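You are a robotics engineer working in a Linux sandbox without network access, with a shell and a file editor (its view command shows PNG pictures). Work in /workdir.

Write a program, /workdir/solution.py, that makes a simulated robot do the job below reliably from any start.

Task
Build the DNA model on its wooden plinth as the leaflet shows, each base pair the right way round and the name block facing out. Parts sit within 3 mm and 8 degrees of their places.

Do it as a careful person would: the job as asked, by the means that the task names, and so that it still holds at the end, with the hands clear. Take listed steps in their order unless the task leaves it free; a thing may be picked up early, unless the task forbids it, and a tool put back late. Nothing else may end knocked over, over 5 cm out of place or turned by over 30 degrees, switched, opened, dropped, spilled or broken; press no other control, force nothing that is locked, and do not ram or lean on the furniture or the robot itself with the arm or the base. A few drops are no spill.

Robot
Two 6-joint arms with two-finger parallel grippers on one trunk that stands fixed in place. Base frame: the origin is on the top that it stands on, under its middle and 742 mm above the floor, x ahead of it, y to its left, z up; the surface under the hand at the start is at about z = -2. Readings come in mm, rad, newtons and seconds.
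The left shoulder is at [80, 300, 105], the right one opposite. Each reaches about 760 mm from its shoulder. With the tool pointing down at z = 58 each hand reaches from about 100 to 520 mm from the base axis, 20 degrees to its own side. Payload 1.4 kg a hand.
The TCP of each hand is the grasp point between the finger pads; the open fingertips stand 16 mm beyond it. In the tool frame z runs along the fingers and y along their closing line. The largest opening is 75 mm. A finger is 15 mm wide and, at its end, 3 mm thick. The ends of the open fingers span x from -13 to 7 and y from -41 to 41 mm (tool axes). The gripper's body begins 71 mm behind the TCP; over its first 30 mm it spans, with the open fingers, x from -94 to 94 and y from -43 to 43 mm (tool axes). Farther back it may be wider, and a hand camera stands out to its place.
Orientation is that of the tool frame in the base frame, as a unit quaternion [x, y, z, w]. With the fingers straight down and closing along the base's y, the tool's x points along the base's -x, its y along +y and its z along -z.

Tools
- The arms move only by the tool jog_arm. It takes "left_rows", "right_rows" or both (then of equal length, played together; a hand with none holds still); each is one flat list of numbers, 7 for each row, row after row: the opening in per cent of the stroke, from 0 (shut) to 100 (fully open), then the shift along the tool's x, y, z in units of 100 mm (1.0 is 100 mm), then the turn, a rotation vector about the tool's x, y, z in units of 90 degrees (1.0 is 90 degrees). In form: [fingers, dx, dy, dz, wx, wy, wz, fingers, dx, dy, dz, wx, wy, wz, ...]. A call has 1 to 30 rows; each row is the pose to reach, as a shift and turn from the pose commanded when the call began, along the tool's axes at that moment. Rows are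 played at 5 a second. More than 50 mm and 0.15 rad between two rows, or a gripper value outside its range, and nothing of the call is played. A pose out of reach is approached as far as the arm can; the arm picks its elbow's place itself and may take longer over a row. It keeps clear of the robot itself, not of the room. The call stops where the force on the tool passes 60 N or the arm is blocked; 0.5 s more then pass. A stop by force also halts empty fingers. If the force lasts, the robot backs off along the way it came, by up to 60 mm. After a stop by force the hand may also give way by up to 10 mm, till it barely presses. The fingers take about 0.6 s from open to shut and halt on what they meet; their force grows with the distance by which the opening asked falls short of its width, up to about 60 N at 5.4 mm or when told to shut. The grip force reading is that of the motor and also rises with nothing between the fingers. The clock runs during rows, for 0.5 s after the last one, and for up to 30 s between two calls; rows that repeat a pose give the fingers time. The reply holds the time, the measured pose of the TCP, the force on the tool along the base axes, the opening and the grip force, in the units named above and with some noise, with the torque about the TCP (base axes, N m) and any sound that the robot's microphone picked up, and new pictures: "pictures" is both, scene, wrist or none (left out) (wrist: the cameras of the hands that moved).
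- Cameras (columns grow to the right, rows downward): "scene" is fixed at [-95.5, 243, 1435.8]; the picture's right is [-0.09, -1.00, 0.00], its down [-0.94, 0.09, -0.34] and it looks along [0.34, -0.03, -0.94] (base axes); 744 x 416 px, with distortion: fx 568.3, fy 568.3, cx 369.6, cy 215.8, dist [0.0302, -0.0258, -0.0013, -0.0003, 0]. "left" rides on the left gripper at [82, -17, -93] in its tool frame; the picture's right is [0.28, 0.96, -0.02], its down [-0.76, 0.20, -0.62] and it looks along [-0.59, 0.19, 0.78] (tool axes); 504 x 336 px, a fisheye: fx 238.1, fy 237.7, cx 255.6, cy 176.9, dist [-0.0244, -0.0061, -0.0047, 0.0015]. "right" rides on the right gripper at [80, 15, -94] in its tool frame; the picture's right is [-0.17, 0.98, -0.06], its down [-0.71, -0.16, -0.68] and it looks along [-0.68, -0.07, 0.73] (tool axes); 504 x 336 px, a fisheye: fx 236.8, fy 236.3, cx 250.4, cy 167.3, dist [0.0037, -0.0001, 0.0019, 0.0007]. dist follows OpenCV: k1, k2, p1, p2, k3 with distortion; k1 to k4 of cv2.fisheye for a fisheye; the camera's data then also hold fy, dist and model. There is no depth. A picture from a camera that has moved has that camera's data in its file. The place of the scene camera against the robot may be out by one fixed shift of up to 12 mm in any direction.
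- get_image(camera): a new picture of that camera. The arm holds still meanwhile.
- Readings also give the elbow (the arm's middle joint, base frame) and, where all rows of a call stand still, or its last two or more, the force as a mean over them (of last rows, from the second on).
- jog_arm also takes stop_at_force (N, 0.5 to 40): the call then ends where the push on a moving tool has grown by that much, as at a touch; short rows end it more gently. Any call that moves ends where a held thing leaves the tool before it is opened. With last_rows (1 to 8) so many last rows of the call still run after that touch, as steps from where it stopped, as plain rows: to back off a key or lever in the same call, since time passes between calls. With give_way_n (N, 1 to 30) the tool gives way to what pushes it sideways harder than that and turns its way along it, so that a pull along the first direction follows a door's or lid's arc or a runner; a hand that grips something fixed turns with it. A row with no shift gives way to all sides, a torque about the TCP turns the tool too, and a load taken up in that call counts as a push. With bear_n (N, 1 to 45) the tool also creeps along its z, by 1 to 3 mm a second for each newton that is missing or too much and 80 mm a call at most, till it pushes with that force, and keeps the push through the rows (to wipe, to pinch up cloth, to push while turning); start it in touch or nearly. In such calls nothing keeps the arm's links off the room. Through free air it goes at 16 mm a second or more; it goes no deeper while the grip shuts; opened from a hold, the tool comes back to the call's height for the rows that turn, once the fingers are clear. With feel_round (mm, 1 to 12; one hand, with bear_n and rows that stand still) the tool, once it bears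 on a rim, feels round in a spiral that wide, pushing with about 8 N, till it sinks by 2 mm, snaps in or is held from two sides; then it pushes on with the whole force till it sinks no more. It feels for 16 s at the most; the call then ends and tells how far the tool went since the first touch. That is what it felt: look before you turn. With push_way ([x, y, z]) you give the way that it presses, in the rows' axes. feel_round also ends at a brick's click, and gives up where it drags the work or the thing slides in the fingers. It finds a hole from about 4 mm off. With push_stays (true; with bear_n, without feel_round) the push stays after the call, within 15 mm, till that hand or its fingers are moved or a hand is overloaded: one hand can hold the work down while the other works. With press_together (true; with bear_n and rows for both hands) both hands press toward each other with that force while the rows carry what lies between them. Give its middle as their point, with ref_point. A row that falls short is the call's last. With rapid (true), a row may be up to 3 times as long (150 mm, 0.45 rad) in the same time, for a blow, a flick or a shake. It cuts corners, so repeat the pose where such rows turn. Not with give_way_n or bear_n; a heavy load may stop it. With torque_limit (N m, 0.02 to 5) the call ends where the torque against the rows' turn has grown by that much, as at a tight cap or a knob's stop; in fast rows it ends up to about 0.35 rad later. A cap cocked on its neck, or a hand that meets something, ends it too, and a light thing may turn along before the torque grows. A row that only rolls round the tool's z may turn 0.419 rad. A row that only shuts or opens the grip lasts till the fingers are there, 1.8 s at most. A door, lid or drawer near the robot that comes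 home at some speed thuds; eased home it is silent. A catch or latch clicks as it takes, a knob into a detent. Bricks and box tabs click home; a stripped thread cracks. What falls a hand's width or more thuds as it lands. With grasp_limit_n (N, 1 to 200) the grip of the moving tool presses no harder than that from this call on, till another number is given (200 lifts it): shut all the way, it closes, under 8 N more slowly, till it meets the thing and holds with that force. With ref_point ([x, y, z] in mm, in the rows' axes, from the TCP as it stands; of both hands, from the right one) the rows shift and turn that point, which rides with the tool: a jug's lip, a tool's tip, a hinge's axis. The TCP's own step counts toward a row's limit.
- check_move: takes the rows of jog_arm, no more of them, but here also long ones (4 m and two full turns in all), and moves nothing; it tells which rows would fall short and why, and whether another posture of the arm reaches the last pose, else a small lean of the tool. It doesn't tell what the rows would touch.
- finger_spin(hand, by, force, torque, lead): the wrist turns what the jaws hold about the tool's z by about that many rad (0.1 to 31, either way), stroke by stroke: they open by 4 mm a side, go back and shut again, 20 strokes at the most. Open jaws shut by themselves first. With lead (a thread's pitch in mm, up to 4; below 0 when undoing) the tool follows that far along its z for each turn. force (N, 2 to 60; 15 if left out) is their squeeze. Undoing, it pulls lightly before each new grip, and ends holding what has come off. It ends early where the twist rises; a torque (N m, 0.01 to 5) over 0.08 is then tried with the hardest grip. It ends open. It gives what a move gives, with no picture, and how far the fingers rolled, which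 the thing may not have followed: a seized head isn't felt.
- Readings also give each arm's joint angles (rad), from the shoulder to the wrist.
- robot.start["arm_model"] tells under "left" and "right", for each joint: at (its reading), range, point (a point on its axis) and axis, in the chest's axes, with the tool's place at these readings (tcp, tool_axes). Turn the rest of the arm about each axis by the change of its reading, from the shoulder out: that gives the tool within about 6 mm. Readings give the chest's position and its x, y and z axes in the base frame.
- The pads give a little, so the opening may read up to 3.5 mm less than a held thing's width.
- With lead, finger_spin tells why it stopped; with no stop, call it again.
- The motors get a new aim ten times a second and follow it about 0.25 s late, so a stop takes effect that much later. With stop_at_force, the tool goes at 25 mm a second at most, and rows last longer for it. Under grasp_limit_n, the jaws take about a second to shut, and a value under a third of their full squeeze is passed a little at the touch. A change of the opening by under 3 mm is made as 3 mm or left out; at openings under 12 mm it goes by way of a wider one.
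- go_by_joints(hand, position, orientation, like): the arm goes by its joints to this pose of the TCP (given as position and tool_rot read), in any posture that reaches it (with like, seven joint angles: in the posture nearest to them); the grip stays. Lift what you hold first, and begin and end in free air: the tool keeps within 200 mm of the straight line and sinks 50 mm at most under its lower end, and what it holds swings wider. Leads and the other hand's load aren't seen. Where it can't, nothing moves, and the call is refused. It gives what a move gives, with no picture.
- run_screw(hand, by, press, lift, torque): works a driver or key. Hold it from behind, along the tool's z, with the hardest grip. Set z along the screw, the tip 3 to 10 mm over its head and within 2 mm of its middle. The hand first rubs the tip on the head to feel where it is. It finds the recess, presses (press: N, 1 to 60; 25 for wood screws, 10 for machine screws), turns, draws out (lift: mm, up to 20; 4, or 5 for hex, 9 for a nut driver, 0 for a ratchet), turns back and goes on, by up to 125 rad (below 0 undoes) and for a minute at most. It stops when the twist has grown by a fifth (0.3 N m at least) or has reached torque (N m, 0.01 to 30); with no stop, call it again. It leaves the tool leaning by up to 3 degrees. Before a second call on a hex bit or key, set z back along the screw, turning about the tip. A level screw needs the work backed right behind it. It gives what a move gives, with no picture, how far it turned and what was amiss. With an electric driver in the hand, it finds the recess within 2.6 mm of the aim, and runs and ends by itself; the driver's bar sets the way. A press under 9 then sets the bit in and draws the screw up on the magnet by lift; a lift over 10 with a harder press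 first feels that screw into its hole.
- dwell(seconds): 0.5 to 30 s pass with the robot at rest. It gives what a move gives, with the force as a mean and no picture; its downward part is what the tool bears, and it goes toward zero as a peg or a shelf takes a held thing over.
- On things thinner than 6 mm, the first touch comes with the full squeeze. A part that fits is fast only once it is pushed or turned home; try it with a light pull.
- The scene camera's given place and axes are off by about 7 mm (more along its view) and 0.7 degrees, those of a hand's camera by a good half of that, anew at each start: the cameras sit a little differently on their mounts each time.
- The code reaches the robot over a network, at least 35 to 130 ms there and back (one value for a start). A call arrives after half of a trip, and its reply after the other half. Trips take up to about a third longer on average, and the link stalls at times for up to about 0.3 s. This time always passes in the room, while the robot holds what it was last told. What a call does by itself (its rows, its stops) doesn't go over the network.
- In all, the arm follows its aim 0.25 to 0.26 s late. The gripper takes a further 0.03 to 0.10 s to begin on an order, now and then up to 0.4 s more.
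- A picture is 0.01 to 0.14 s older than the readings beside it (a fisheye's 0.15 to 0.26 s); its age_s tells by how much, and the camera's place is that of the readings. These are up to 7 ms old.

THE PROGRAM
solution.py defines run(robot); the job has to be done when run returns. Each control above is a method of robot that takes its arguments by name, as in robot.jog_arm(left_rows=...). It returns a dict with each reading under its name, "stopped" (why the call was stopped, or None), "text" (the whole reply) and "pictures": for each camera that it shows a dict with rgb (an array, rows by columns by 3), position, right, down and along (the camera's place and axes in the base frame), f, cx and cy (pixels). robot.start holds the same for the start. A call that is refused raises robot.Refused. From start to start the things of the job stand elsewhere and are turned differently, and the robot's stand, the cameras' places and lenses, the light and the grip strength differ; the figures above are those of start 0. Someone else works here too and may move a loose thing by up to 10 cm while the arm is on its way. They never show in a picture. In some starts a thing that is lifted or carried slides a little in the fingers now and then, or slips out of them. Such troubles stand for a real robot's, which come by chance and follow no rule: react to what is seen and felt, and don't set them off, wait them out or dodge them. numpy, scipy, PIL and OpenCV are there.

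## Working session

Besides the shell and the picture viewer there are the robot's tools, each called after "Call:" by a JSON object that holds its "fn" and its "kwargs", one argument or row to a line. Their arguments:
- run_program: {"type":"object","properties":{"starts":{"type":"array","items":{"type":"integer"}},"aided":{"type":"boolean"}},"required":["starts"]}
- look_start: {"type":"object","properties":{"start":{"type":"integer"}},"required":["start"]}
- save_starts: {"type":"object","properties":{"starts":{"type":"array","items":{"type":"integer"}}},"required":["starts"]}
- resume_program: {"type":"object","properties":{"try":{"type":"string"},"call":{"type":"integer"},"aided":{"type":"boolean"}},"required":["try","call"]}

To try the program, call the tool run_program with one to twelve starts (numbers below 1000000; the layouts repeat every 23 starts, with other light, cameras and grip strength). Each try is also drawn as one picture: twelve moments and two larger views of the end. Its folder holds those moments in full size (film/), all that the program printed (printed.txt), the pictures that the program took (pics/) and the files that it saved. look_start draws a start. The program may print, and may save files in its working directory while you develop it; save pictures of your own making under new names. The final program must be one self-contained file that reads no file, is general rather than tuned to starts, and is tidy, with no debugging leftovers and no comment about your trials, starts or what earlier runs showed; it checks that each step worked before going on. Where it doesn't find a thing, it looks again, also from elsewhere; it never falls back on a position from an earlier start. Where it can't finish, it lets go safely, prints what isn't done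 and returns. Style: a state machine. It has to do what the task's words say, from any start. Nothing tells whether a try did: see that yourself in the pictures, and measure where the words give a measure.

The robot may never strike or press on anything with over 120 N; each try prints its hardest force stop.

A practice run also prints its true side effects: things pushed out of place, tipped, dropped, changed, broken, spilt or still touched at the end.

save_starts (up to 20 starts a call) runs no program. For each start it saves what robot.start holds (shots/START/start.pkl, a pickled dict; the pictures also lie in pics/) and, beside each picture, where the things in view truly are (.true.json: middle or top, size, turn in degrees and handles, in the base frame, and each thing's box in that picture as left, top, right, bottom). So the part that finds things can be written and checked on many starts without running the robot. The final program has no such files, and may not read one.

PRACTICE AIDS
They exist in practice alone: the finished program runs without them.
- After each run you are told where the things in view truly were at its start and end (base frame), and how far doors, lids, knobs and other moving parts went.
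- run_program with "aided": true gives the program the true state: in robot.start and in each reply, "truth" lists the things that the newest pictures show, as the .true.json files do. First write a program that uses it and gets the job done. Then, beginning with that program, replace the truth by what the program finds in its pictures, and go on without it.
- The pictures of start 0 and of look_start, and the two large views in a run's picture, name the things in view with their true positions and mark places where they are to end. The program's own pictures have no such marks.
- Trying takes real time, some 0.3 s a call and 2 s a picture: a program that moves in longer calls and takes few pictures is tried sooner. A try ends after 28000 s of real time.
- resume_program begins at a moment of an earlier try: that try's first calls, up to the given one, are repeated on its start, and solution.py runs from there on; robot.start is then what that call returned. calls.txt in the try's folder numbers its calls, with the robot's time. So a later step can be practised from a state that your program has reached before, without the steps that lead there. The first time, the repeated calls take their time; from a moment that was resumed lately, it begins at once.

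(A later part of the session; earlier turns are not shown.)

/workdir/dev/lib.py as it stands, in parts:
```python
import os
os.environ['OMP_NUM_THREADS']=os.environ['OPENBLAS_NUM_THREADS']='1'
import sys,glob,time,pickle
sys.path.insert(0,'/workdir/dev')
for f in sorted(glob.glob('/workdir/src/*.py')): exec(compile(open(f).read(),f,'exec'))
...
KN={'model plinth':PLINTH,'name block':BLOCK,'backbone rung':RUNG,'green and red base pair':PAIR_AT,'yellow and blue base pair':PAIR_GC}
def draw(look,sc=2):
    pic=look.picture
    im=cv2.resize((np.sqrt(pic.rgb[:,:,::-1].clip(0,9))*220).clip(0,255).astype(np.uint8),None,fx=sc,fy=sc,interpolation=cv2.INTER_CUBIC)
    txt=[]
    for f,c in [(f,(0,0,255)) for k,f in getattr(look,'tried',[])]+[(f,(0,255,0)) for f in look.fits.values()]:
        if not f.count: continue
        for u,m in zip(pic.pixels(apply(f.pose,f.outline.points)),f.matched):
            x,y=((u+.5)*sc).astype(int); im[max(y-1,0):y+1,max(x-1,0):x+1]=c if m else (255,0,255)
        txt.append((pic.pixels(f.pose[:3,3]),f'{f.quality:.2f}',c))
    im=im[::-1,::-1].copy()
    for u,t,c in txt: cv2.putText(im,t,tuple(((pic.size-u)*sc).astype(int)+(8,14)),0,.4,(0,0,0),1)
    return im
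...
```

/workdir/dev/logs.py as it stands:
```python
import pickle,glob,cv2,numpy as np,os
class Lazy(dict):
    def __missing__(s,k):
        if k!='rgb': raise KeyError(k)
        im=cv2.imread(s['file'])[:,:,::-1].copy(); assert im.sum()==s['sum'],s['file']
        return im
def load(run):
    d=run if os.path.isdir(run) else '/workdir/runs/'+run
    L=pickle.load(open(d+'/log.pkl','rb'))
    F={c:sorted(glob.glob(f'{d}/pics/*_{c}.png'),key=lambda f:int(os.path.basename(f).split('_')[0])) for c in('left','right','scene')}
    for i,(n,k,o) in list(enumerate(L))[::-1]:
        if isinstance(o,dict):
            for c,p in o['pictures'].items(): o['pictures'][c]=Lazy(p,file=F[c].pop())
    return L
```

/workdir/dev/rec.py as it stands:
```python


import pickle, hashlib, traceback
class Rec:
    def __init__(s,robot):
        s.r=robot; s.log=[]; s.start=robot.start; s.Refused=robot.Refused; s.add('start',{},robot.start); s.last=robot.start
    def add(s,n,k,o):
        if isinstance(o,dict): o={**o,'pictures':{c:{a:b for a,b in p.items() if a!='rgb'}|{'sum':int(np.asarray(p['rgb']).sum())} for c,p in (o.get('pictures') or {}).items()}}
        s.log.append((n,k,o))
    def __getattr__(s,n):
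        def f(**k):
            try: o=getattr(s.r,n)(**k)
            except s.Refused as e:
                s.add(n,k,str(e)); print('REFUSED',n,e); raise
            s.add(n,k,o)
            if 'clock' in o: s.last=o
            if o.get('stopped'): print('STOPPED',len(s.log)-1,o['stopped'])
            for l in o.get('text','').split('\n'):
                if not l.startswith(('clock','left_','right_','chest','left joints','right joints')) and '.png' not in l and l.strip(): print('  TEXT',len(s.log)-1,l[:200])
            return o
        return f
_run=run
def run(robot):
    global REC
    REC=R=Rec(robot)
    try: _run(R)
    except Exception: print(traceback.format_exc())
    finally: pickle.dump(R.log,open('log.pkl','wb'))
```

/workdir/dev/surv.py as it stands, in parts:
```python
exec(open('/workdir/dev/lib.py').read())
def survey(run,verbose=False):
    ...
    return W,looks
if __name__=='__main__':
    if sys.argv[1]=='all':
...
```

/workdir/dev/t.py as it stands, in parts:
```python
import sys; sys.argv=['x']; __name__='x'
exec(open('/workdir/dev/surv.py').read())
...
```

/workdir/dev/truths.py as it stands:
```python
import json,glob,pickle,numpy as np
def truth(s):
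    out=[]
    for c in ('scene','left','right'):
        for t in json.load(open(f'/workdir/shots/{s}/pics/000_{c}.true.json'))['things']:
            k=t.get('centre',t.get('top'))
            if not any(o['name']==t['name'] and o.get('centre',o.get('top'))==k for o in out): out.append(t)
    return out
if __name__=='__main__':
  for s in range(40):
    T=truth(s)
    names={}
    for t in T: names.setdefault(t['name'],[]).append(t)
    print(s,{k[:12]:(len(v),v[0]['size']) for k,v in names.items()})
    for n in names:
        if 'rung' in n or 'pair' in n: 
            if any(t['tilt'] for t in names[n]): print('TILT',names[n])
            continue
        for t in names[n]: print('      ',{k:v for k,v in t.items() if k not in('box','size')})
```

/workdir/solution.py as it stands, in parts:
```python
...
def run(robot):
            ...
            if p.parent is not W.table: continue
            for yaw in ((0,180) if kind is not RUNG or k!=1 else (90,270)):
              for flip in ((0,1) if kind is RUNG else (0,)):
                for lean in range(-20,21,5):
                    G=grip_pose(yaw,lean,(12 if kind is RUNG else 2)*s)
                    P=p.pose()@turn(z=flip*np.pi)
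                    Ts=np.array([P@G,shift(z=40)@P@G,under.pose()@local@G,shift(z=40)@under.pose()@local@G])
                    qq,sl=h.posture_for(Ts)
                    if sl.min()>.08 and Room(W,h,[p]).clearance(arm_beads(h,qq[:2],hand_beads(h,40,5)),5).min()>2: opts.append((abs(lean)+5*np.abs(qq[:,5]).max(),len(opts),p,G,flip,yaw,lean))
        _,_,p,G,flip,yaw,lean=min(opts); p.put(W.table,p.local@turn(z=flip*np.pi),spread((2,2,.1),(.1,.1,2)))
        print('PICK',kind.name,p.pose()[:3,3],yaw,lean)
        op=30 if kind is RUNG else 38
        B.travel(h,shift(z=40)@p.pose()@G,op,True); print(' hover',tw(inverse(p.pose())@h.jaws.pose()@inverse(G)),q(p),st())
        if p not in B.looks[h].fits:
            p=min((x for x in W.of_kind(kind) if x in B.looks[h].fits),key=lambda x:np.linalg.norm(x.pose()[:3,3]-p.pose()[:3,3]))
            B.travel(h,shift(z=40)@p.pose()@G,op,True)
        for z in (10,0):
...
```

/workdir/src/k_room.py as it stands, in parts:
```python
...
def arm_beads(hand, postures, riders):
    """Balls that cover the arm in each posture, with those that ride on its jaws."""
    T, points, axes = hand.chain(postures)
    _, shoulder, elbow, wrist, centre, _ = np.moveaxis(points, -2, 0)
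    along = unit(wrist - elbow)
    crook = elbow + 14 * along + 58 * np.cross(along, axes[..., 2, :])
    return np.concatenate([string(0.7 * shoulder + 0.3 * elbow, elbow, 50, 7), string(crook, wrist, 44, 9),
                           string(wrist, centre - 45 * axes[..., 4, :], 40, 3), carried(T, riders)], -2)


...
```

Call:
{"fn": "run_program", "kwargs": {
  "starts": [0],
  "aided": true
}}

```text
start 0: the program ran to its end; ended at 17 s after 7 calls; force stops 0; side effects: none; picture: runs/008_start0/film.png
truly, at the start (base frame, mm): model plinth middle [342.0, 211.0, 24.0], turned -99.0 degrees; name block middle [467.0, -135.0, 8.0], turned -24.0 degrees; backbone rung middle [166.0, 218.0, 11.0], turned -75.0 degrees; green and red base pair middle [170.0, -49.0, 2.0], turned 29.0 degrees; backbone rung middle [352.0, 415.0, 11.0], turned 11.0 degrees; green and red base pair middle [417.0, 96.0, 2.0], turned -2.0 degrees; backbone rung middle [277.0, 540.0, 11.0], turned 3.0 degrees; yellow and blue base pair middle [228.0, 83.0, 2.0], turned -29.0 degrees; backbone rung middle [173.0, 642.0, 11.0], turned -102.0 degrees; yellow and blue base pair middle [441.0, 5.0, 2.0], turned -162.0 degrees; backbone rung middle [489.0, 265.0, 11.0], turned 77.0 degrees; yellow and blue base pair middle [365.0, -98.0, 2.0], turned -179.0 degrees; backbone rung middle [488.0, 456.0, 11.0], turned 22.0 degrees; green and red base pair middle [215.0, 29.0, 2.0], turned -3.0 degrees; backbone rung middle [426.0, 663.0, 11.0], turned 69.0 degrees; green and red base pair middle [425.0, -50.0, 2.0], turned 2.0 degrees
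truly, at the end (base frame, mm): model plinth middle [342.0, 211.0, 24.0], turned -99.0 degrees; name block middle [467.0, -135.0, 8.0], turned -24.0 degrees; backbone rung middle [166.0, 218.0, 11.0], turned -75.0 degrees; green and red base pair middle [170.0, -49.0, 2.0], turned 29.0 degrees; backbone rung middle [352.0, 415.0, 11.0], turned 11.0 degrees; green and red base pair middle [417.0, 96.0, 2.0], turned -2.0 degrees; backbone rung middle [277.0, 540.0, 11.0], turned 3.0 degrees; yellow and blue base pair middle [228.0, 83.0, 2.0], turned -29.0 degrees; backbone rung middle [173.0, 642.0, 11.0], turned -102.0 degrees; yellow and blue base pair middle [441.0, 5.0, 2.0], turned -162.0 degrees; backbone rung middle [489.0, 265.0, 11.0], turned 77.0 degrees; yellow and blue base pair middle [365.0, -98.0, 2.0], turned -179.0 degrees; backbone rung middle [488.0, 456.0, 11.0], turned 22.0 degrees; green and red base pair middle [215.0, 29.0, 2.0], turned -3.0 degrees; backbone rung middle [426.0, 663.0, 11.0], turned 69.0 degrees; green and red base pair middle [425.0, -50.0, 2.0], turned 2.0 degrees
scale 0.9824203619230912 z -1.5808777865763255 [1, 8, 5, 4, 1]
Traceback (most recent call last):
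  File "solution.py", line 1436, in run
    try: _run(R)
         ~~~~^^^
  File "solution.py", line 1377, in run
    _,_,p,G,flip,yaw,lean=min(opts); p.put(W.table,p.local@turn(z=flip*np.pi),spread((2,2,.1),(.1,.1,2)))
                          ~~~^^^^^^
ValueError: min() iterable argument is empty
```

```bash
cd /workdir && cat > dev/replay.py <<'E'
# replay.py RUN [solution file] [-p call call ...]: feeds a try's replies to the program again
import os
os.environ['OMP_NUM_THREADS']=os.environ['OPENBLAS_NUM_THREADS']='1'
import sys
sys.path.insert(0,'/workdir/dev')
from logs import load
import numpy as np,cv2
class End(BaseException): pass
class Replay:
    class Refused(Exception): pass
    def __init__(s,L,upto=10**9): s.L=L; s.i=0; s.start=L[0][2]; s.upto=upto; s.last=s.start; s.log=[0]; s.warned=False
    def __getattr__(s,n):
        def f(**k):
            s.i+=1
            if s.i>=len(s.L) or s.i>s.upto: raise End
            n0,k0,o=s.L[s.i]; s.log.append(0)
            if n0!=n or set(k)!=set(k0): print('DIVERGED at',s.i,n,list(k),n0,list(k0)); raise End
            if isinstance(o,str): raise s.Refused(o)
            s.last=o; return o
        return f
def replay(run,src=None,upto=10**9,pics=(),hook=None):
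    d=run if os.path.isdir(run) else '/workdir/runs/'+run
    src=src or d+'/solution.py'
    if not os.path.exists(src): src='/workdir/solution.py'
    G={'__name__':'sol'}; exec(compile(open(src).read(),src,'exec'),G)
    R=G['REC']=Replay(load(d),upto); G['LOOKS']=looks={}
    init=G['Look'].__init__
    def spy(self,*a,**k):
        init(self,*a,**k); G['W']=self.world
        if R.i in pics: looks.setdefault(R.i,[]).append(self)
        if hook: hook(G,R,self)
    G['Look'].__init__=spy
    try: G.get('_run',G['run'])(R)
    except End: pass
    return G
if __name__=='__main__':
    a=sys.argv[1:]; pics=[]
    if '-p' in a: pics=list(map(int,a[a.index('-p')+1:])); a=a[:a.index('-p')]
    G=replay(a[0],a[1] if a[1:] else None,max(pics) if pics else 10**9,pics)
    if pics:
        s=open('/workdir/dev/lib.py').read(); exec(s[s.index('def draw'):],G)
        G['sheet']([G['draw'](l,float(os.environ.get('SC',1.5))) for k in pics for l in G['LOOKS'].get(k,[])],int(os.environ.get('COLS',2)))
E
sed -i 's/^                    if sl.min()>.08 and/                    if lean==0 and not opts: print(qq[0],sl,Room(W,h,[p]).clearance(arm_beads(h,qq[:2],hand_beads(h,40,5)),5))\n&/' solution.py; python3 dev/replay.py 008_start0 solution.py 2>&1 | head -8
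```

```text
scale 0.9824203619230912 z -1.5808777865763255 [1, 8, 5, 4, 1]
[0.37 0.4  1.51 1.25 0.03 0.13] [0.53 0.38 0.41 0.26] [-10.34  -9.28]
[ 0.42  0.1   1.89  1.18  0.03 -2.96] [-0.9  -0.9   0.41  0.26] [-4.8  -4.55]
[ 0.42  0.1   1.89  1.18  0.03 -2.96] [-0.9  -0.9   0.41  0.25] [-4.8  -4.55]
[0.37 0.4  1.51 1.25 0.03 0.13] [0.53 0.38 0.41 0.25] [-10.34  -9.28]
[-0.16  0.66  1.11  1.39  0.05  1.58] [0.39 0.24 0.41 0.26] [-19.74 -19.09]
[ 0.04  0.71  1.02  1.43  0.03 -1.37] [0.35 0.2  0.41 0.26] [-21.08 -20.75]
[ 0.04  0.71  1.02  1.43  0.03 -1.37] [0.35 0.2  0.41 0.25] [-21.08 -20.75]
```

```bash
cd /workdir && sed -i 's/string(0.7 \* shoulder + 0.3 \* elbow, elbow, 50, 7)/string(0.55 * shoulder + 0.45 * elbow, elbow, 50, 6)/' src/k_room.py && cat src/*.py dev/p5.py dev/rec.py > solution.py && python3 dev/replay.py 008_start0 solution.py 2>&1 | head -8
```

```text
scale 0.9824203619230912 z -1.5808777865763255 [1, 8, 5, 4, 1]
PICK rung [351.43 413.66  -1.55] 180 0
```

Call:
{"fn": "run_program", "kwargs": {
  "starts": [0],
  "aided": true
}}

```text
start 0: the program ran to its end; ended at 238 s after 124 calls; force stops 0; side effects: none; picture: runs/009_start0/film.png
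truly, at the start (base frame, mm): model plinth middle [342.0, 211.0, 24.0], turned -99.0 degrees; name block middle [467.0, -135.0, 8.0], turned -24.0 degrees; backbone rung middle [166.0, 218.0, 11.0], turned -75.0 degrees; green and red base pair middle [170.0, -49.0, 2.0], turned 29.0 degrees; backbone rung middle [352.0, 415.0, 11.0], turned 11.0 degrees; green and red base pair middle [417.0, 96.0, 2.0], turned -2.0 degrees; backbone rung middle [277.0, 540.0, 11.0], turned 3.0 degrees; yellow and blue base pair middle [228.0, 83.0, 2.0], turned -29.0 degrees; backbone rung middle [173.0, 642.0, 11.0], turned -102.0 degrees; yellow and blue base pair middle [441.0, 5.0, 2.0], turned -162.0 degrees; backbone rung middle [489.0, 265.0, 11.0], turned 77.0 degrees; yellow and blue base pair middle [365.0, -98.0, 2.0], turned -179.0 degrees; backbone rung middle [488.0, 456.0, 11.0], turned 22.0 degrees; green and red base pair middle [215.0, 29.0, 2.0], turned -3.0 degrees; backbone rung middle [426.0, 663.0, 11.0], turned 69.0 degrees; green and red base pair middle [425.0, -50.0, 2.0], turned 2.0 degrees
truly, at the end (base frame, mm): model plinth middle [342.0, 211.0, 24.0], turned -99.0 degrees; name block middle [467.0, -135.0, 8.0], turned -24.0 degrees; backbone rung middle [341.0, 211.0, 75.0], turned -83.0 degrees; green and red base pair middle [170.0, -49.0, 2.0], turned 29.0 degrees; backbone rung middle [342.0, 211.0, 56.0], turned 60.0 degrees; green and red base pair middle [342.0, 210.0, 57.0], turned -119.0 degrees; backbone rung middle [277.0, 540.0, 11.0], turned 3.0 degrees; yellow and blue base pair middle [341.0, 210.0, 94.0], turned -47.0 degrees; backbone rung middle [341.0, 210.0, 93.0], turned 133.0 degrees; yellow and blue base pair middle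 [441.0, 5.0, 2.0], turned -162.0 degrees; backbone rung middle [489.0, 265.0, 11.0], turned 77.0 degrees; yellow and blue base pair middle [365.0, -98.0, 2.0], turned -179.0 degrees; backbone rung middle [488.0, 456.0, 11.0], turned 22.0 degrees; green and red base pair middle [341.0, 211.0, 76.0], turned 96.0 degrees; backbone rung middle [426.0, 663.0, 11.0], turned 69.0 degrees; green and red base pair middle [425.0, -50.0, 2.0], turned 2.0 degrees
.7 F [-0.5 -1.   0.2] lag [ 3.  5.  0. -1.  3.  1.] ff 60.1 call 113
  z 17.8 [-1.14  0.97 17.32] [-0.42  0.01  0.12] in hand [0.49 0.12 0.42] [ 0.07 -0.09 -0.  ] 0.82/174 0.75/93 0.94/417 gap 20.7 F [ 1.1 -0.5  0.3] lag [-7. -4. -2. -2. -6. -7.] ff 59.5 call 114
  z 17.3 [-0.28 -1.05 17.57] [-0.26  0.23  0.06] in hand [0.39 0.04 0.54] [-0.01 -0.   -0.06] 0.82/177 0.76/84 0.92/425 gap 20.7 F [-0.3 -0.1  0.3] lag [-5. -6.  1. -7. -5. -2.] ff 60.4 call 115
  z 12.8 [-0.23  0.26 13.78] [ 0.18  0.02 -0.29] in hand [ 0.2  -0.04  0.76] [-0.19  0.1  -0.06] 0.79/173 - 0.93/435 gap 20.7 F [0.5 0.4 0.7] lag [ 2. -3.  1. -6. -1. -1.] ff 60.4 call 116
  z 2.0 [0.26 0.18 2.57] [-0.2  -0.24  0.  ] in hand [ 0.21 -0.11  0.82] [-0.27 -0.1  -0.3 ] 0.84/150 - 0.87/454 gap 20.7 F [-0.1 -0.6 -0.2] lag [ 1.  4.  2. -6.  3. -3.] ff 60.1 call 117
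  z 0.0 [0.36 0.14 0.38] [ 0.11 -0.14 -0.12] in hand [ 0.25 -0.12  0.78] [-0.29 -0.18 -0.41] 0.83/149 - 0.88/456 gap 20.7 F [0.6 0.4 0.4] lag [-4.  6.  4. -7. -1. -3.] ff 60.0 call 118
  push [0.37 0.15 0.36] [ 0.16 -0.18 -0.09] in hand [ 0.26 -0.13  0.79] [-0.25 -0.21 -0.38] 0.85/151 - 0.87/461 gap 20.7 F [ 0.8 -0.7  4.3] lag [ -4.   8.  13. -17.  -1.  -3.] ff 60.0 call 119
  push [0.4  0.17 0.32] [ 0.12 -0.2  -0.12] in hand [ 0.28 -0.11  0.77] [-0.29 -0.22 -0.41] 0.83/153 - 0.86/458 gap 20.7 F [ 1.9 -0.8  8. ] lag [ -4.   8.  24. -28.  -1.  -3.] ff 60.2 call 120
  push [ 0.07 -0.06  0.44] [ 0.55 -0.95 -0.14] in hand [ 0.25 -0.14  0.8 ] [-0.3  -0.21 -0.38] 0.84/150 - 0.88/469 gap 20.7 F [0.8 0.  6.9] lag [ -3.  24.  17. -23.   0.  -1.] ff 60.2 call 121
  open [-0.06 -0.16  0.37] [ 0.66 -0.35 -0.16] in hand [ 0.19 -0.11  0.21] [-0.04  0.01 -0.41] 0.88/165 - 0.87/457 gap 32.7 F [-0.4  0.  -0.1] lag [-3.  8. -7.  3.  3. -1.] ff 0.1 call 123
  away [-0.06 -0.07  0.39] [ 0.87 -0.45 -0.15] in hand [ -0.12  -0.52 -36.79] [ 0.33 -0.31 -0.35] 0.92/152 0.91/127 0.93/385 gap 32.7 F [-0.3  0.4 -1. ] lag [ -2.  11. -12.   9.   1.  -1.] ff 0.1 call 124
  plinth [342.37 209.75  -2.07] -98.76870428904327 rel yaw 51.361004590943736 z 94.13249111069283
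  truth [('model', [342.0, 211.0, 24.0], -99.0, 0, [-2.0, 50.0]), ('backb', [341.0, 211.0, 75.0], -83.0, 0, [62.0, 87.0]), ('backb', [342.0, 211.0, 56.0], 60.0, 0, [43.0, 69.0]), ('green', [342.0, 210.0, 57.0], -119.0, 0, [53.0, 62.0]), ('yello', [341.0, 210.0, 94.0], -47.0, 0, [90.0, 99.0]), ('backb', [341.0, 210.0, 93.0], 133.0, 0, [80.0, 106.0]), ('green', [341.0, 211.0, 76.0], 96.0, 0, [72.0, 80.0])]
```

```bash
cd /workdir; sed -E 's/ +/ /g; s/\[ /[/g; s/ \]/]/g; s/ call [0-9]+//; s/ ff [0-9.]+//' runs/009_start0/printed.txt | grep -v truth | head -52 | cut -c1-200; grep -E "plinth|TEXT" runs/009_start0/printed.txt | cut -c1-150
```

```text
scale 0.9820401300471959 z -1.385264174928169 [1, 9, 5, 4, 1]
PICK rung [351.47 413.64 -1.34] 180 0
 hover [4.06 -2.13 40.79] [-0.1 -0.31 0.8] 0.80/235 gap 30.3 F [-1.8 -1. -0.1] lag [-4. 9. -6. -4. 2. 3.]
 z 10 [-0.43 1.1 10.27] [-0.01 -0.13 -0.05] 0.83/272 gap 30.3 F [0.1 0. 0.2] lag [-2. 6. 4. -6. 1. 2.]
 z 0 [0.16 -0.2 -0.14] [0.06 0.09 -0.05] 0.84/271 gap 30.3 F [-0.3 0.1 0.] lag [2. 4. 5. -5. 3. 3.]
 shut gap 9.0 F [-1. 0.7 0.7] lag [0. 5. 4. -4. -4. 1.]
 lifted [-0.35 0.02 0.82] [-0.21 0.16 -0.1] 0.89/199 gap 9.0 F [-0.8 -0.5 -0.9] lag [-2. -7. -6. 5. -0. -1.]
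 hover [-2.46 1.01 30.33] [0.21 -0.42 0.16] in hand [-0.23 0.19 0.93] [0.02 -0.18 -0.12] 0.81/191 0.83/539 0.83/539 gap 9.0 F [1.2 0.5 0.5] lag [-3. -9. 3. 4. 1. -2.]
 z 14.9 [-0.04 0.04 14.95] [0.2 -0.08 0.03] in hand [-0.14 0.16 0.96] [-0.07 -0.3 -0.14] 0.74/191 0.78/584 0.78/584 gap 9.0 F [0.1 -0.4 1.1] lag [-4. 5. -3. -0. -5. -3.]
 z 8.9 [-0.06 -0.51 8.78] [-0.28 0.11 0.06] in hand [-0.13 0.16 0.97] [-0.07 -0.3 -0.14] - 0.75/605 0.75/605 gap 9.0 F [-0.1 0. -0.7] lag [-3. 3. -0. -4. -1. -1.]
 z 8.4 [-0.52 0.99 8.5] [0.37 -0.08 0.22] in hand [-0.03 0.18 1.1] [-0.02 -0.45 -0.09] 0.72/186 0.73/612 0.73/612 gap 9.0 F [0.2 -0.7 0.8] lag [3. -4. -2. 2. 2. 5.]
 z 3.9 [-0.32 0.39 5.93] [0.21 -0.25 -0.02] in hand [0.06 0.22 1.26] [0.02 -0.56 -0.09] 0.70/188 0.74/626 0.74/626 gap 9.0 F [0.2 0.7 0.3] lag [-6. 5. 3. -4. -6. 1.]
 z 2.0 [0.3 0.2 5.02] [0.22 -0.15 -0.13] in hand [0.02 0.23 1.17] [0.1 -0.55 -0.1] 0.72/190 0.72/620 0.72/620 gap 9.0 F [0.4 1.7 4.1] lag [-6. 8. 12. -13. -8. -5.]
 z 0.0 [0.32 0.18 5.06] [0.25 -0.17 -0.14] in hand [0.05 0.23 1.23] [0.11 -0.58 -0.09] 0.70/190 0.73/619 0.73/619 gap 9.0 F [0.5 1.3 8.6] lag [-7. 16. 23. -27. -11. -9.]
 push [0.31 0.18 5.02] [0.25 -0.15 -0.18] in hand [0.04 0.23 1.2] [0.08 -0.57 -0.1] 0.70/190 0.72/622 0.72/622 gap 9.0 F [0.9 1.3 9.4] lag [-7. 18. 33. -39. -11. -8.]
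 push [0.26 0.13 0.61] [0.37 -0.14 -0.3] in hand [0. 0.14 1.22] [-0.03 -0.57 -0.14] 0.79/170 - - gap 9.0 F [-0.1 1.3 8.] lag [-7. 19. 24. -29. -11. -11.]
 push [0.29 0.13 0.63] [0.38 -0.18 -0.29] in hand [0.01 0.16 1.23] [-0.02 -0.61 -0.13] 0.77/171 - - gap 9.0 F [1.1 0.8 11.9] lag [-7. 22. 33. -41. -11. -11.]
 open [0.38 0.01 0.74] [0.29 -0.28 -2.36] in hand [0.35 -1.72 1.5] [-0.4 -0.75 -2.63] 0.73/217 - - gap 24.9 F [0.1 0.5 0.1] lag [-8. 8. 1. 2. -13. -10.]
 away [0.47 -0.16 0.69] [0.01 -0.31 -2.77] in hand [-0.05 -0.32 -31.47] [0.46 -0.81 -2.65] 0.88/223 0.78/573 0.78/573 gap 24.9 F [-0.1 0.5 -0.3] lag [-3. -8. -7. 7. -6. -5.]
 plinth [342.07 209.45 -1.56] -98.98659042159515 rel yaw -20.773703370642675 z 46.70002321008641
PICK A-T pair [417.98 95.71 -1.44] 0 0
 hover [0.11 2.31 39.97] [0.03 -0.31 1.02] 0.89/178 gap 37.8 F [-4. 2.3 -1.9] lag [-3. 3. -6. 5. 2. 4.]
 z 10 [2.2 0.4 10.54] [0.12 -0.12 -0.1] 0.90/200 gap 37.8 F [-0.5 -0.1 0.6] lag [-3. 5. 5. -3. 6. 6.]
 z 0 [-0.9 -0.44 -1.06] [0.17 0.06 -0.4] 0.85/200 gap 37.8 F [1.5 -0.7 3.4] lag [-0. 5. 2. -2. 7. -4.]
 touch [-0.89 -0.44 -1.08] [0.16 0.05 -0.4] 0.85/200 gap 37.8 F [0.4 0.2 2.5] lag [-0. 6. 7. -7. 7. -3.]
 touch [-0.87 -0.45 -1.1] [0.15 0.04 -0.4] 0.85/201 gap 37.8 F [2.4 -0.6 3.5] lag [-0. 7. 11. -13. 7. -3.]
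 touch [-0.86 -0.45 -1.13] [0.14 0.04 -0.41] 0.85/200 gap 37.8 F [2.5 0.1 3.7] lag [-0. 8. 15. -17. 7. -4.]
 touch [-0.86 -0.45 -1.13] [0.02 -0.25 -0.41] 0.84/198 gap 37.8 F [2.5 -0.1 4.1] lag [0. 17. 7. -12. 7. -3.]
 touch [-0.85 -0.46 -1.15] [0.01 -0.25 -0.41] 0.86/198 gap 37.8 F [2.2 0.4 5.8] lag [0. 18. 10. -17. 7. -3.]
 touch [-0.85 -0.47 -1.16] [0. -0.24 -0.41] 0.86/199 gap 37.8 F [2.1 -0.8 7.2] lag [0. 19. 15. -22. 7. -3.]
 touch [-0.84 -0.49 -1.17] [-0.01 -0.24 -0.41] 0.85/201 gap 37.8 F [3.1 0. 8.4] lag [0. 20. 19. -27. 7. -3.]
 z 0 [1.4 0.7 0.55] [-0.09 -0.02 0.27] 0.85/207 gap 37.8 F [-0.1 0.2 0.] lag [2. 7. 7. -6. -3. -1.]
 shut gap 20.7 F [-0.4 0.1 0.5] lag [3. 1. 8. -7. -3. -2.]
 lifted [-0.83 0.11 0.72] [0.44 -0.29 -0.15] 0.92/181 gap 20.7 F [-0.4 0.3 -1.] lag [1. -12. -2. 0. -4. -5.]
 hover [1.26 0.98 40.42] [-0.05 0.11 0.21] in hand [-1.13 0.02 1.15] [0.46 -0.18 -0.12] 0.91/178 0.86/108 0.78/510 gap 20.7 F [-0.4 0.2 -1.1] lag [3. -4. -1. 2. 1. 6.]
 z 23.7 [-0.25 -1.31 22.95] [0.07 -0.15 -0.16] in hand [-1.25 -0. 1.3] [0.64 -0.12 -0.13] 0.90/163 0.82/95 0.87/584 gap 20.7 F [-0.7 -1.1 -0.2] lag [0. 5. -3. 0. 0. 2.]
 z 17.7 [0.48 0.49 18.76] [0.08 0.16 -0.1] in hand [-1.25 -0.01 1.3] [0.68 -0.11 -0.07] 0.90/172 0.80/97 0.88/582 gap 20.7 F [-0.2 0.7 0.7] lag [-2. 4. 2. -4. -2. -2.]
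 z 17.2 [0.51 0.42 15.82] [-0.17 0.01 -0.08] in hand [-1.22 0.02 1.27] [0.57 -0.13 -0.04] 0.91/162 0.84/93 0.88/592 gap 20.7 F [-0.7 0.1 0.4] lag [7. 2. -3. 2. 5. 4.]
 z 12.7 [-0.4 0.08 13.86] [-0.01 -0.1 0.03] in hand [-1.23 0.01 1.24] [0.53 -0.12 -0.03] 0.85/165 0.73/102 0.84/604 gap 20.7 F [0.1 -0.4 -0.4] lag [2. -6. 3. -4. 1. -2.]
 z 2.0 [-0.31 0.19 3.16] [0.14 -0.07 -0.15] in hand [-1.22 -0.07 1.3] [0.44 -0.28 -0.2] 0.94/141 0.80/119 0.82/651 gap 20.7 F [0.3 -0.1 0.5] lag [-3. 4. 6. -5. -1. -3.]
 z 0.0 [-0.14 -0.17 0.44] [0.12 -0.16 -0.24] in hand [-1.25 -0.1 1.36] [0.4 -0.36 -0.26] 0.89/147 0.81/118 0.80/660 gap 20.7 F [0.1 0. 0.7] lag [-5. 8. 2. -3. -3. -7.]
 push [-0.15 -0.18 0.45] [-0.02 -0.15 -0.26] in hand [-1.25 -0.12 1.37] [0.27 -0.41 -0.29] 0.90/146 0.82/116 0.82/659 gap 20.7 F [1.4 0. 5.8] lag [-4. 10. 12. -15. -3. -6.]
 push [-0.17 -0.18 0.52] [-0.05 0.23 -0.28] in hand [-1.27 -0.11 1.38] [0.24 -0.38 -0.29] 0.91/148 0.82/118 0.80/651 gap 20.7 F [0. -0.4 7.] lag [-1. 13. 19. -25. 4. -4.]
 push [-0.15 -0.17 0.49] [-0.07 0.3 -0.25] in hand [-1.26 -0.12 1.36] [0.22 -0.35 -0.27] 0.91/147 0.82/118 0.80/651 gap 20.7 F [-0.7 -0.9 8.9] lag [-1. 15. 28. -36. 4. -4.]
 open [0.1 -0.27 0.44] [0.32 -0.16 0.05] in hand [-0.86 -0.26 0.74] [0.63 -0.8 -0.02] 0.92/171 0.83/146 0.81/632 gap 32.7 F [0.3 0.2 0.7] lag [-1. 3. -0. -2. 4. -1.]
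 away [0.18 -0.26 0.46] [0.32 -0.41 -0.02] in hand [-0.33 0.83 -35.31] [1.13 -1.06 -0.15] 0.96/147 0.89/143 0.83/515 gap 32.7 F [0.7 0.1 -0.5] lag [-1. -4. -8. 4. 5. 1.]
 plinth [341.87 209.55 -1.65] -98.90437028494057 rel yaw -20.618371555914184 z 56.60136468896112
PICK rung [166.25 216.15 -1.85] 90 0
 hover [0.91 1.03 39.92] [0.21 -0.35 -0.74] 0.94/307 gap 29.7 F [0.3 -0.9 -0.5] lag [-2. 1. 1. 5. -2. -12.]
 z 10 [0.67 0.83 10.62] [0.13 0.04 0.45] 0.88/319 gap 29.7 F [0.5 -0.5 -0.5] lag [2. 4. 5. -5. -0. -3.]
 z 0 [0.03 -0.07 0.07] [-0.07 -0.12 0.04] 0.85/314 gap 29.7 F [-0.2 -0.2 0.3] lag [1. 1. 5. -8. 3. 1.]
 shut gap 14.7 F [0. -0.5 0.2] lag [1. 2. 4. -7. 4. 3.]
  plinth [342.07 209.45  -1.56] -98.98659042159515 rel yaw -20.773703370642675 z 46.70002321008641
  plinth [341.87 209.55  -1.65] -98.90437028494057 rel yaw -20.618371555914184 z 56.60136468896112
  plinth [342.03 209.54  -1.65] -98.91411902345338 rel yaw 15.23585222559177 z 64.93939324960017
  plinth [342.05 209.45  -1.76] -99.01232573597044 rel yaw -164.64581831001277 z 76.0394877331617
  plinth [342.29 209.7   -1.94] -98.83796911219176 rel yaw 51.518138040599155 z 83.48400092413961
  plinth [342.37 209.75  -2.07] -98.76870428904327 rel yaw 51.361004590943736 z 94.13249111069283
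```

```bash
cd /workdir && wc -l src/*.py dev/*.py && cat src/a_geometry.py src/b_solids.py
```

```text
    90 src/a_geometry.py
   154 src/b_solids.py
    75 src/c_kit.py
   213 src/d_view.py
    84 src/f_kinematics.py
    90 src/g_arm.py
   211 src/h_world.py
   171 src/i_look.py
    38 src/j_leaflet.py
   133 src/k_room.py
    75 src/m_skills.py
    81 dev/cad.py
    14 dev/fitarm.py
    35 dev/fitarm2.py
    47 dev/fitfinger.py
    70 dev/fitkit.py
    50 dev/kin.py
    25 dev/lib.py
    14 dev/logs.py
    13 dev/mont.py
    22 dev/p1.py
    31 dev/p2.py
    11 dev/p3.py
    12 dev/p4.py
    76 dev/p5.py
    50 dev/probe_head.py
    19 dev/reach.py
    28 dev/rec.py
    42 dev/replay.py
    17 dev/show.py
    24 dev/surv.py
    21 dev/t.py
    19 dev/truths.py
  2055 total
import copy
import functools
import itertools

import cv2
import numpy as np
from scipy.ndimage import map_coordinates
from scipy.spatial import ConvexHull
from scipy.spatial.distance import cdist
from scipy.spatial.transform import Rotation

# ---------------------------------------------------------------------------
# Geometry (mm and rad; a pose is a 4 x 4 matrix)
# ---------------------------------------------------------------------------

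DEG = np.pi / 180
UP = np.array([0.0, 0.0, 1.0])


def unit(v):
    return v / np.maximum(np.linalg.norm(v, axis=-1, keepdims=True), 1e-12)


def wrap(angle, period=2 * np.pi):
    return (angle + period / 2) % period - period / 2


def rotation(vector):
    return cv2.Rodrigues(np.asarray(vector, float))[0]


def rotation_vector(R):
    sine = 0.5 * np.array([R[2, 1] - R[1, 2], R[0, 2] - R[2, 0], R[1, 0] - R[0, 1]])
    size, cosine = np.sqrt(sine @ sine), (R[0, 0] + R[1, 1] + R[2, 2] - 1) / 2
    if cosine < -0.99:
        return cv2.Rodrigues(np.ascontiguousarray(R[:3, :3]))[0].ravel()
    return sine * (np.arctan2(size, cosine) / size if size > 1e-12 else 1.0)


def pose(R=None, p=(0.0, 0.0, 0.0)):
    T = np.eye(4)
    if R is not None:
        T[:3, :3] = R[:3, :3]
    T[:3, 3] = p
    return T


def shift(x=0.0, y=0.0, z=0.0):
    return pose(p=(x, y, z))


def turn(x=0.0, y=0.0, z=0.0):
    return pose(rotation((x, y, z)))


def inverse(T):
    return pose(T[:3, :3].T, -T[:3, :3].T @ T[:3, 3])


def apply(T, points):
    """Points moved by a pose; with an array of poses, all points by each of them."""
    return (np.asarray(points) @ T[..., :3, :3].swapaxes(-1, -2)
            + (T[:3, 3] if T.ndim == 2 else T[..., None, :3, 3]))


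def from_twist(twist):
    return pose(rotation(twist[3:6]), twist[:3])


def to_twist(T):
    return np.concatenate([T[:3, 3], rotation_vector(T)])


def adjoint(T):
    """Carries a twist from a frame into the frame in which that one has the pose T."""
    A = np.zeros((6, 6))
    A[:3, :3] = A[3:, 3:] = T[:3, :3]
    x, y, z = T[:3, 3]
    A[:3, 3:] = np.array([(0, -z, y), (z, 0, -x), (-y, x, 0)]) @ T[:3, :3]
    return A


def yaw_of(T):
    return np.arctan2(T[1, 0], T[0, 0])


def tilt_of(T):
    return np.arccos(np.clip(T[2, 2], -1.0, 1.0))


# ---------------------------------------------------------------------------
# Solid models
# ---------------------------------------------------------------------------

(UNKNOWN, TABLE, FINGER, GREY, PURPLE, ORANGE, GREEN, RED, YELLOW, BLUE, WOOD, STEEL, WHITE,
 BLACK) = range(14)

# How each material looks from above, as a share of the table's white.
PAINT = np.array([
    (0.5, 0.5, 0.5), (0.92, 0.92, 0.92), (0.22, 0.23, 0.22), (0.48, 0.52, 0.57),
    (0.42, 0.27, 0.72), (0.95, 0.42, 0.22), (0.25, 0.60, 0.27), (0.88, 0.25, 0.27),
    (1.12, 0.92, 0.22), (0.18, 0.36, 0.82), (0.62, 0.45, 0.30), (0.62, 0.65, 0.72),
    (0.85, 0.87, 0.87), (0.18, 0.18, 0.19)])


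def rectangle(x0, x1, y0, y1, z):
    return [(x0, y0, z), (x1, y0, z), (x1, y1, z), (x0, y1, z)]


def box(x0, x1, y0, y1, z0, z1):
    return np.array(rectangle(x0, x1, y0, y1, z0) + rectangle(x0, x1, y0, y1, z1), float)


def lathe(*rings, sides=20):
    """The corners of a solid of revolution, given as (radius, height) rings."""
    a = np.arange(sides) * 2 * np.pi / sides
    return np.vstack([np.c_[r * np.cos(a), r * np.sin(a), np.full(sides, z)] for r, z in rings])


def rod(start, end, radius):
    axis = np.subtract(end, start)
    side = unit(np.cross(axis, UP))
    frame = pose(np.c_[side, np.cross(unit(axis), side), unit(axis)], start)
    return apply(frame, lathe((radius, 0.0), (radius, np.linalg.norm(axis)), sides=10))


def peg(half_x, half_y, z0, z1, chamfer):
    x, y = half_x - chamfer, half_y - chamfer
    return np.vstack([box(-half_x, half_x, -half_y, half_y, z0, z1 - chamfer),
                      rectangle(-x, x, -y, y, z1)])


class Shape:
    """Convex solids (corners, material) and balls (centre, radius, material) in one frame."""

    def __init__(self, solids, balls=(), spacing=1.5):
        self.material = np.array([s[1] for s in solids] + [b[2] for b in balls])
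        self.solid_count = len(solids)
        hulls = [ConvexHull(s[0]) for s in solids]
        middles = [(h.min_bound + h.max_bound) / 2 for h in hulls]
        self.centres = np.array(middles + [b[0] for b in balls], float)
        self.radii = np.array([np.linalg.norm(h.points - m, axis=1).max()
                               for h, m in zip(hulls, middles)] + [b[1] for b in balls])
        faces = [np.unique(h.equations.round(6) + 0.0, axis=0) for h in hulls]
        most = max(len(f) for f in faces)
        self.planes = np.array([np.resize(f, (most, 4)) for f in faces])
        self.corners = np.vstack([h.points for h in hulls])
        self.corner_material = np.repeat(self.material[:len(hulls)], [len(h.points) for h in hulls])
        self.reach = max([np.linalg.norm(self.corners, axis=1).max()]
                         + [np.linalg.norm(b[0]) + b[1] for b in balls])
        self._sample_edges(hulls, spacing)
        self._sample_inside()

    def _sample_inside(self):
        spots = [self.corners] + [self.centres[self.solid_count:] + way * self.radii[self.solid_count:, None]
                                  for way in (-1, 1)]
        self.low, self.high = np.vstack(spots).min(0), np.vstack(spots).max(0)
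        spots = np.random.default_rng(0).uniform(self.low, self.high, (600, 3))
        eye = UP * 20 * self.reach
        rays = unit(spots - eye)
        ray, depth, solid, _ = self.cast(eye, rays)
        self.spots = (eye + rays[ray] * (depth[:, None] + 2.0))[:120]
        self.spot_materials = self.material[solid][:120]

    def _sample_edges(self, hulls, spacing):
        rows, first = [], 0
        for number, hull in enumerate(hulls):
            for face, corner in itertools.product(range(len(hull.simplices)), range(3)):
                other = hull.neighbors[face, corner]
                a, b = hull.equations[face, :3], hull.equations[other, :3]
                if other < face or a @ b > 0.9999:
                    continue
                i, j = np.delete(hull.simplices[face], corner)
                count = max(1, int(np.linalg.norm(hull.points[i] - hull.points[j]) / spacing))
                rows += [(first + i, first + j, number, (k + 0.5) / count, *a, *b)
                         for k in range(count)]
            first += len(hull.points)
        rows = np.array(rows)
        self.edge_ends, self.edge_solid = rows[:, :2].astype(int), rows[:, 2].astype(int)
        self.edge_share, self.face_a, self.face_b = rows[:, 3:4], rows[:, 4:7], rows[:, 7:10]
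        start, end = self.corners[self.edge_ends.T]
        self.edge_points = start + (end - start) * self.edge_share
        self.edge_ways = unit(end - start)
        self.edge_sharp = (self.face_a * self.face_b).sum(1) < 0.5

    @functools.cache
    def beads(self, spacing):
        """Balls (x, y, z, radius) along the shape's edges, that stand for it in tests for room."""
        points = np.vstack([self.corners[self.corner_material != UNKNOWN],
                            self.edge_points[self.material[self.edge_solid] != UNKNOWN]])
        points = points[np.unique(np.floor(points / spacing), axis=0, return_index=True)[1]]
        return np.vstack([np.pad(points, ((0, 0), (0, 1))), np.c_[self.centres, self.radii][self.solid_count:]])

    def contour(self, eye):
        """Points, directions and solids of the edges that may show from the eye."""
        sight = self.edge_points - eye
        a, b = (sight * self.face_a).sum(1) < 0, (sight * self.face_b).sum(1) < 0
        shown = np.flatnonzero((a ^ b) | (a & b & self.edge_sharp))
        points, ways = [self.edge_points[shown]], [self.edge_ways[shown]]
        solids = [self.edge_solid[shown]]
        angles = np.arange(24)[:, None] * np.pi / 12
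        for k in range(self.solid_count, len(self.radii)):
            axis, radius = self.centres[k] - eye, self.radii[k]
            ratio = radius / np.linalg.norm(axis)
            u = unit(np.cross(axis, (0.3, 0.5, 0.1)))
            v = np.cross(unit(axis), u)
            ring = np.sqrt(max(1 - ratio ** 2, 0.0)) * (np.cos(angles) * u + np.sin(angles) * v)
            points.append(self.centres[k] + radius * (ring - ratio * unit(axis)))
            ways.append(np.cos(angles) * v - np.sin(angles) * u)
            solids.append(np.full(len(angles), k))
        return np.vstack(points), np.vstack(ways), np.concatenate(solids)

    def cast(self, eye, rays):
        """For the rays that hit: their numbers, the depth, the solid and its normal there."""
        offset = self.centres - eye
        along = rays @ offset.T
        room = self.radii ** 2 - (offset ** 2).sum(1) + along ** 2
        ray, solid = np.nonzero((room > 0) & (along > -self.radii))
        depth = along[ray, solid] - np.sqrt(room[ray, solid])
        normal = (rays[ray] * depth[:, None] - offset[solid]) / self.radii[solid, None]
        flat = np.flatnonzero(solid < self.solid_count)
        if len(flat):
            faces = self.planes[solid[flat], :, :3]
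            slope = np.einsum("mpj,mj->mp", faces, rays[ray[flat]]) + 1e-12
            meet = -(self.planes[..., :3] @ eye + self.planes[..., 3])[solid[flat]] / slope
            entries = np.where(slope < 0, meet, -np.inf)
            face, rows = entries.argmax(1), np.arange(len(flat))
            entry, leave = entries[rows, face], np.where(slope > 0, meet, np.inf).min(1)
            depth[flat] = np.where(entry < leave, entry, -1.0)
            normal[flat] = faces[rows, face]
        order = np.flatnonzero(depth > 0)
        order = order[np.argsort(depth[order])]
        nearest = order[np.unique(ray[order], return_index=True)[1]]
        return ray[nearest], depth[nearest], solid[nearest], normal[nearest]

    def distance(self, points):
        """How far each point lies outside the shape, at the least."""
        far = np.linalg.norm(points[:, None] - self.centres, axis=2) - self.radii
        planes = (points @ self.planes[..., :3].reshape(-1, 3).T + self.planes[..., 3].ravel())
        planes = planes.reshape(len(points), *self.planes.shape[:2]).max(2)
        far[:, :self.solid_count] = np.maximum(far[:, :self.solid_count], planes)
        return far.min(1)
```

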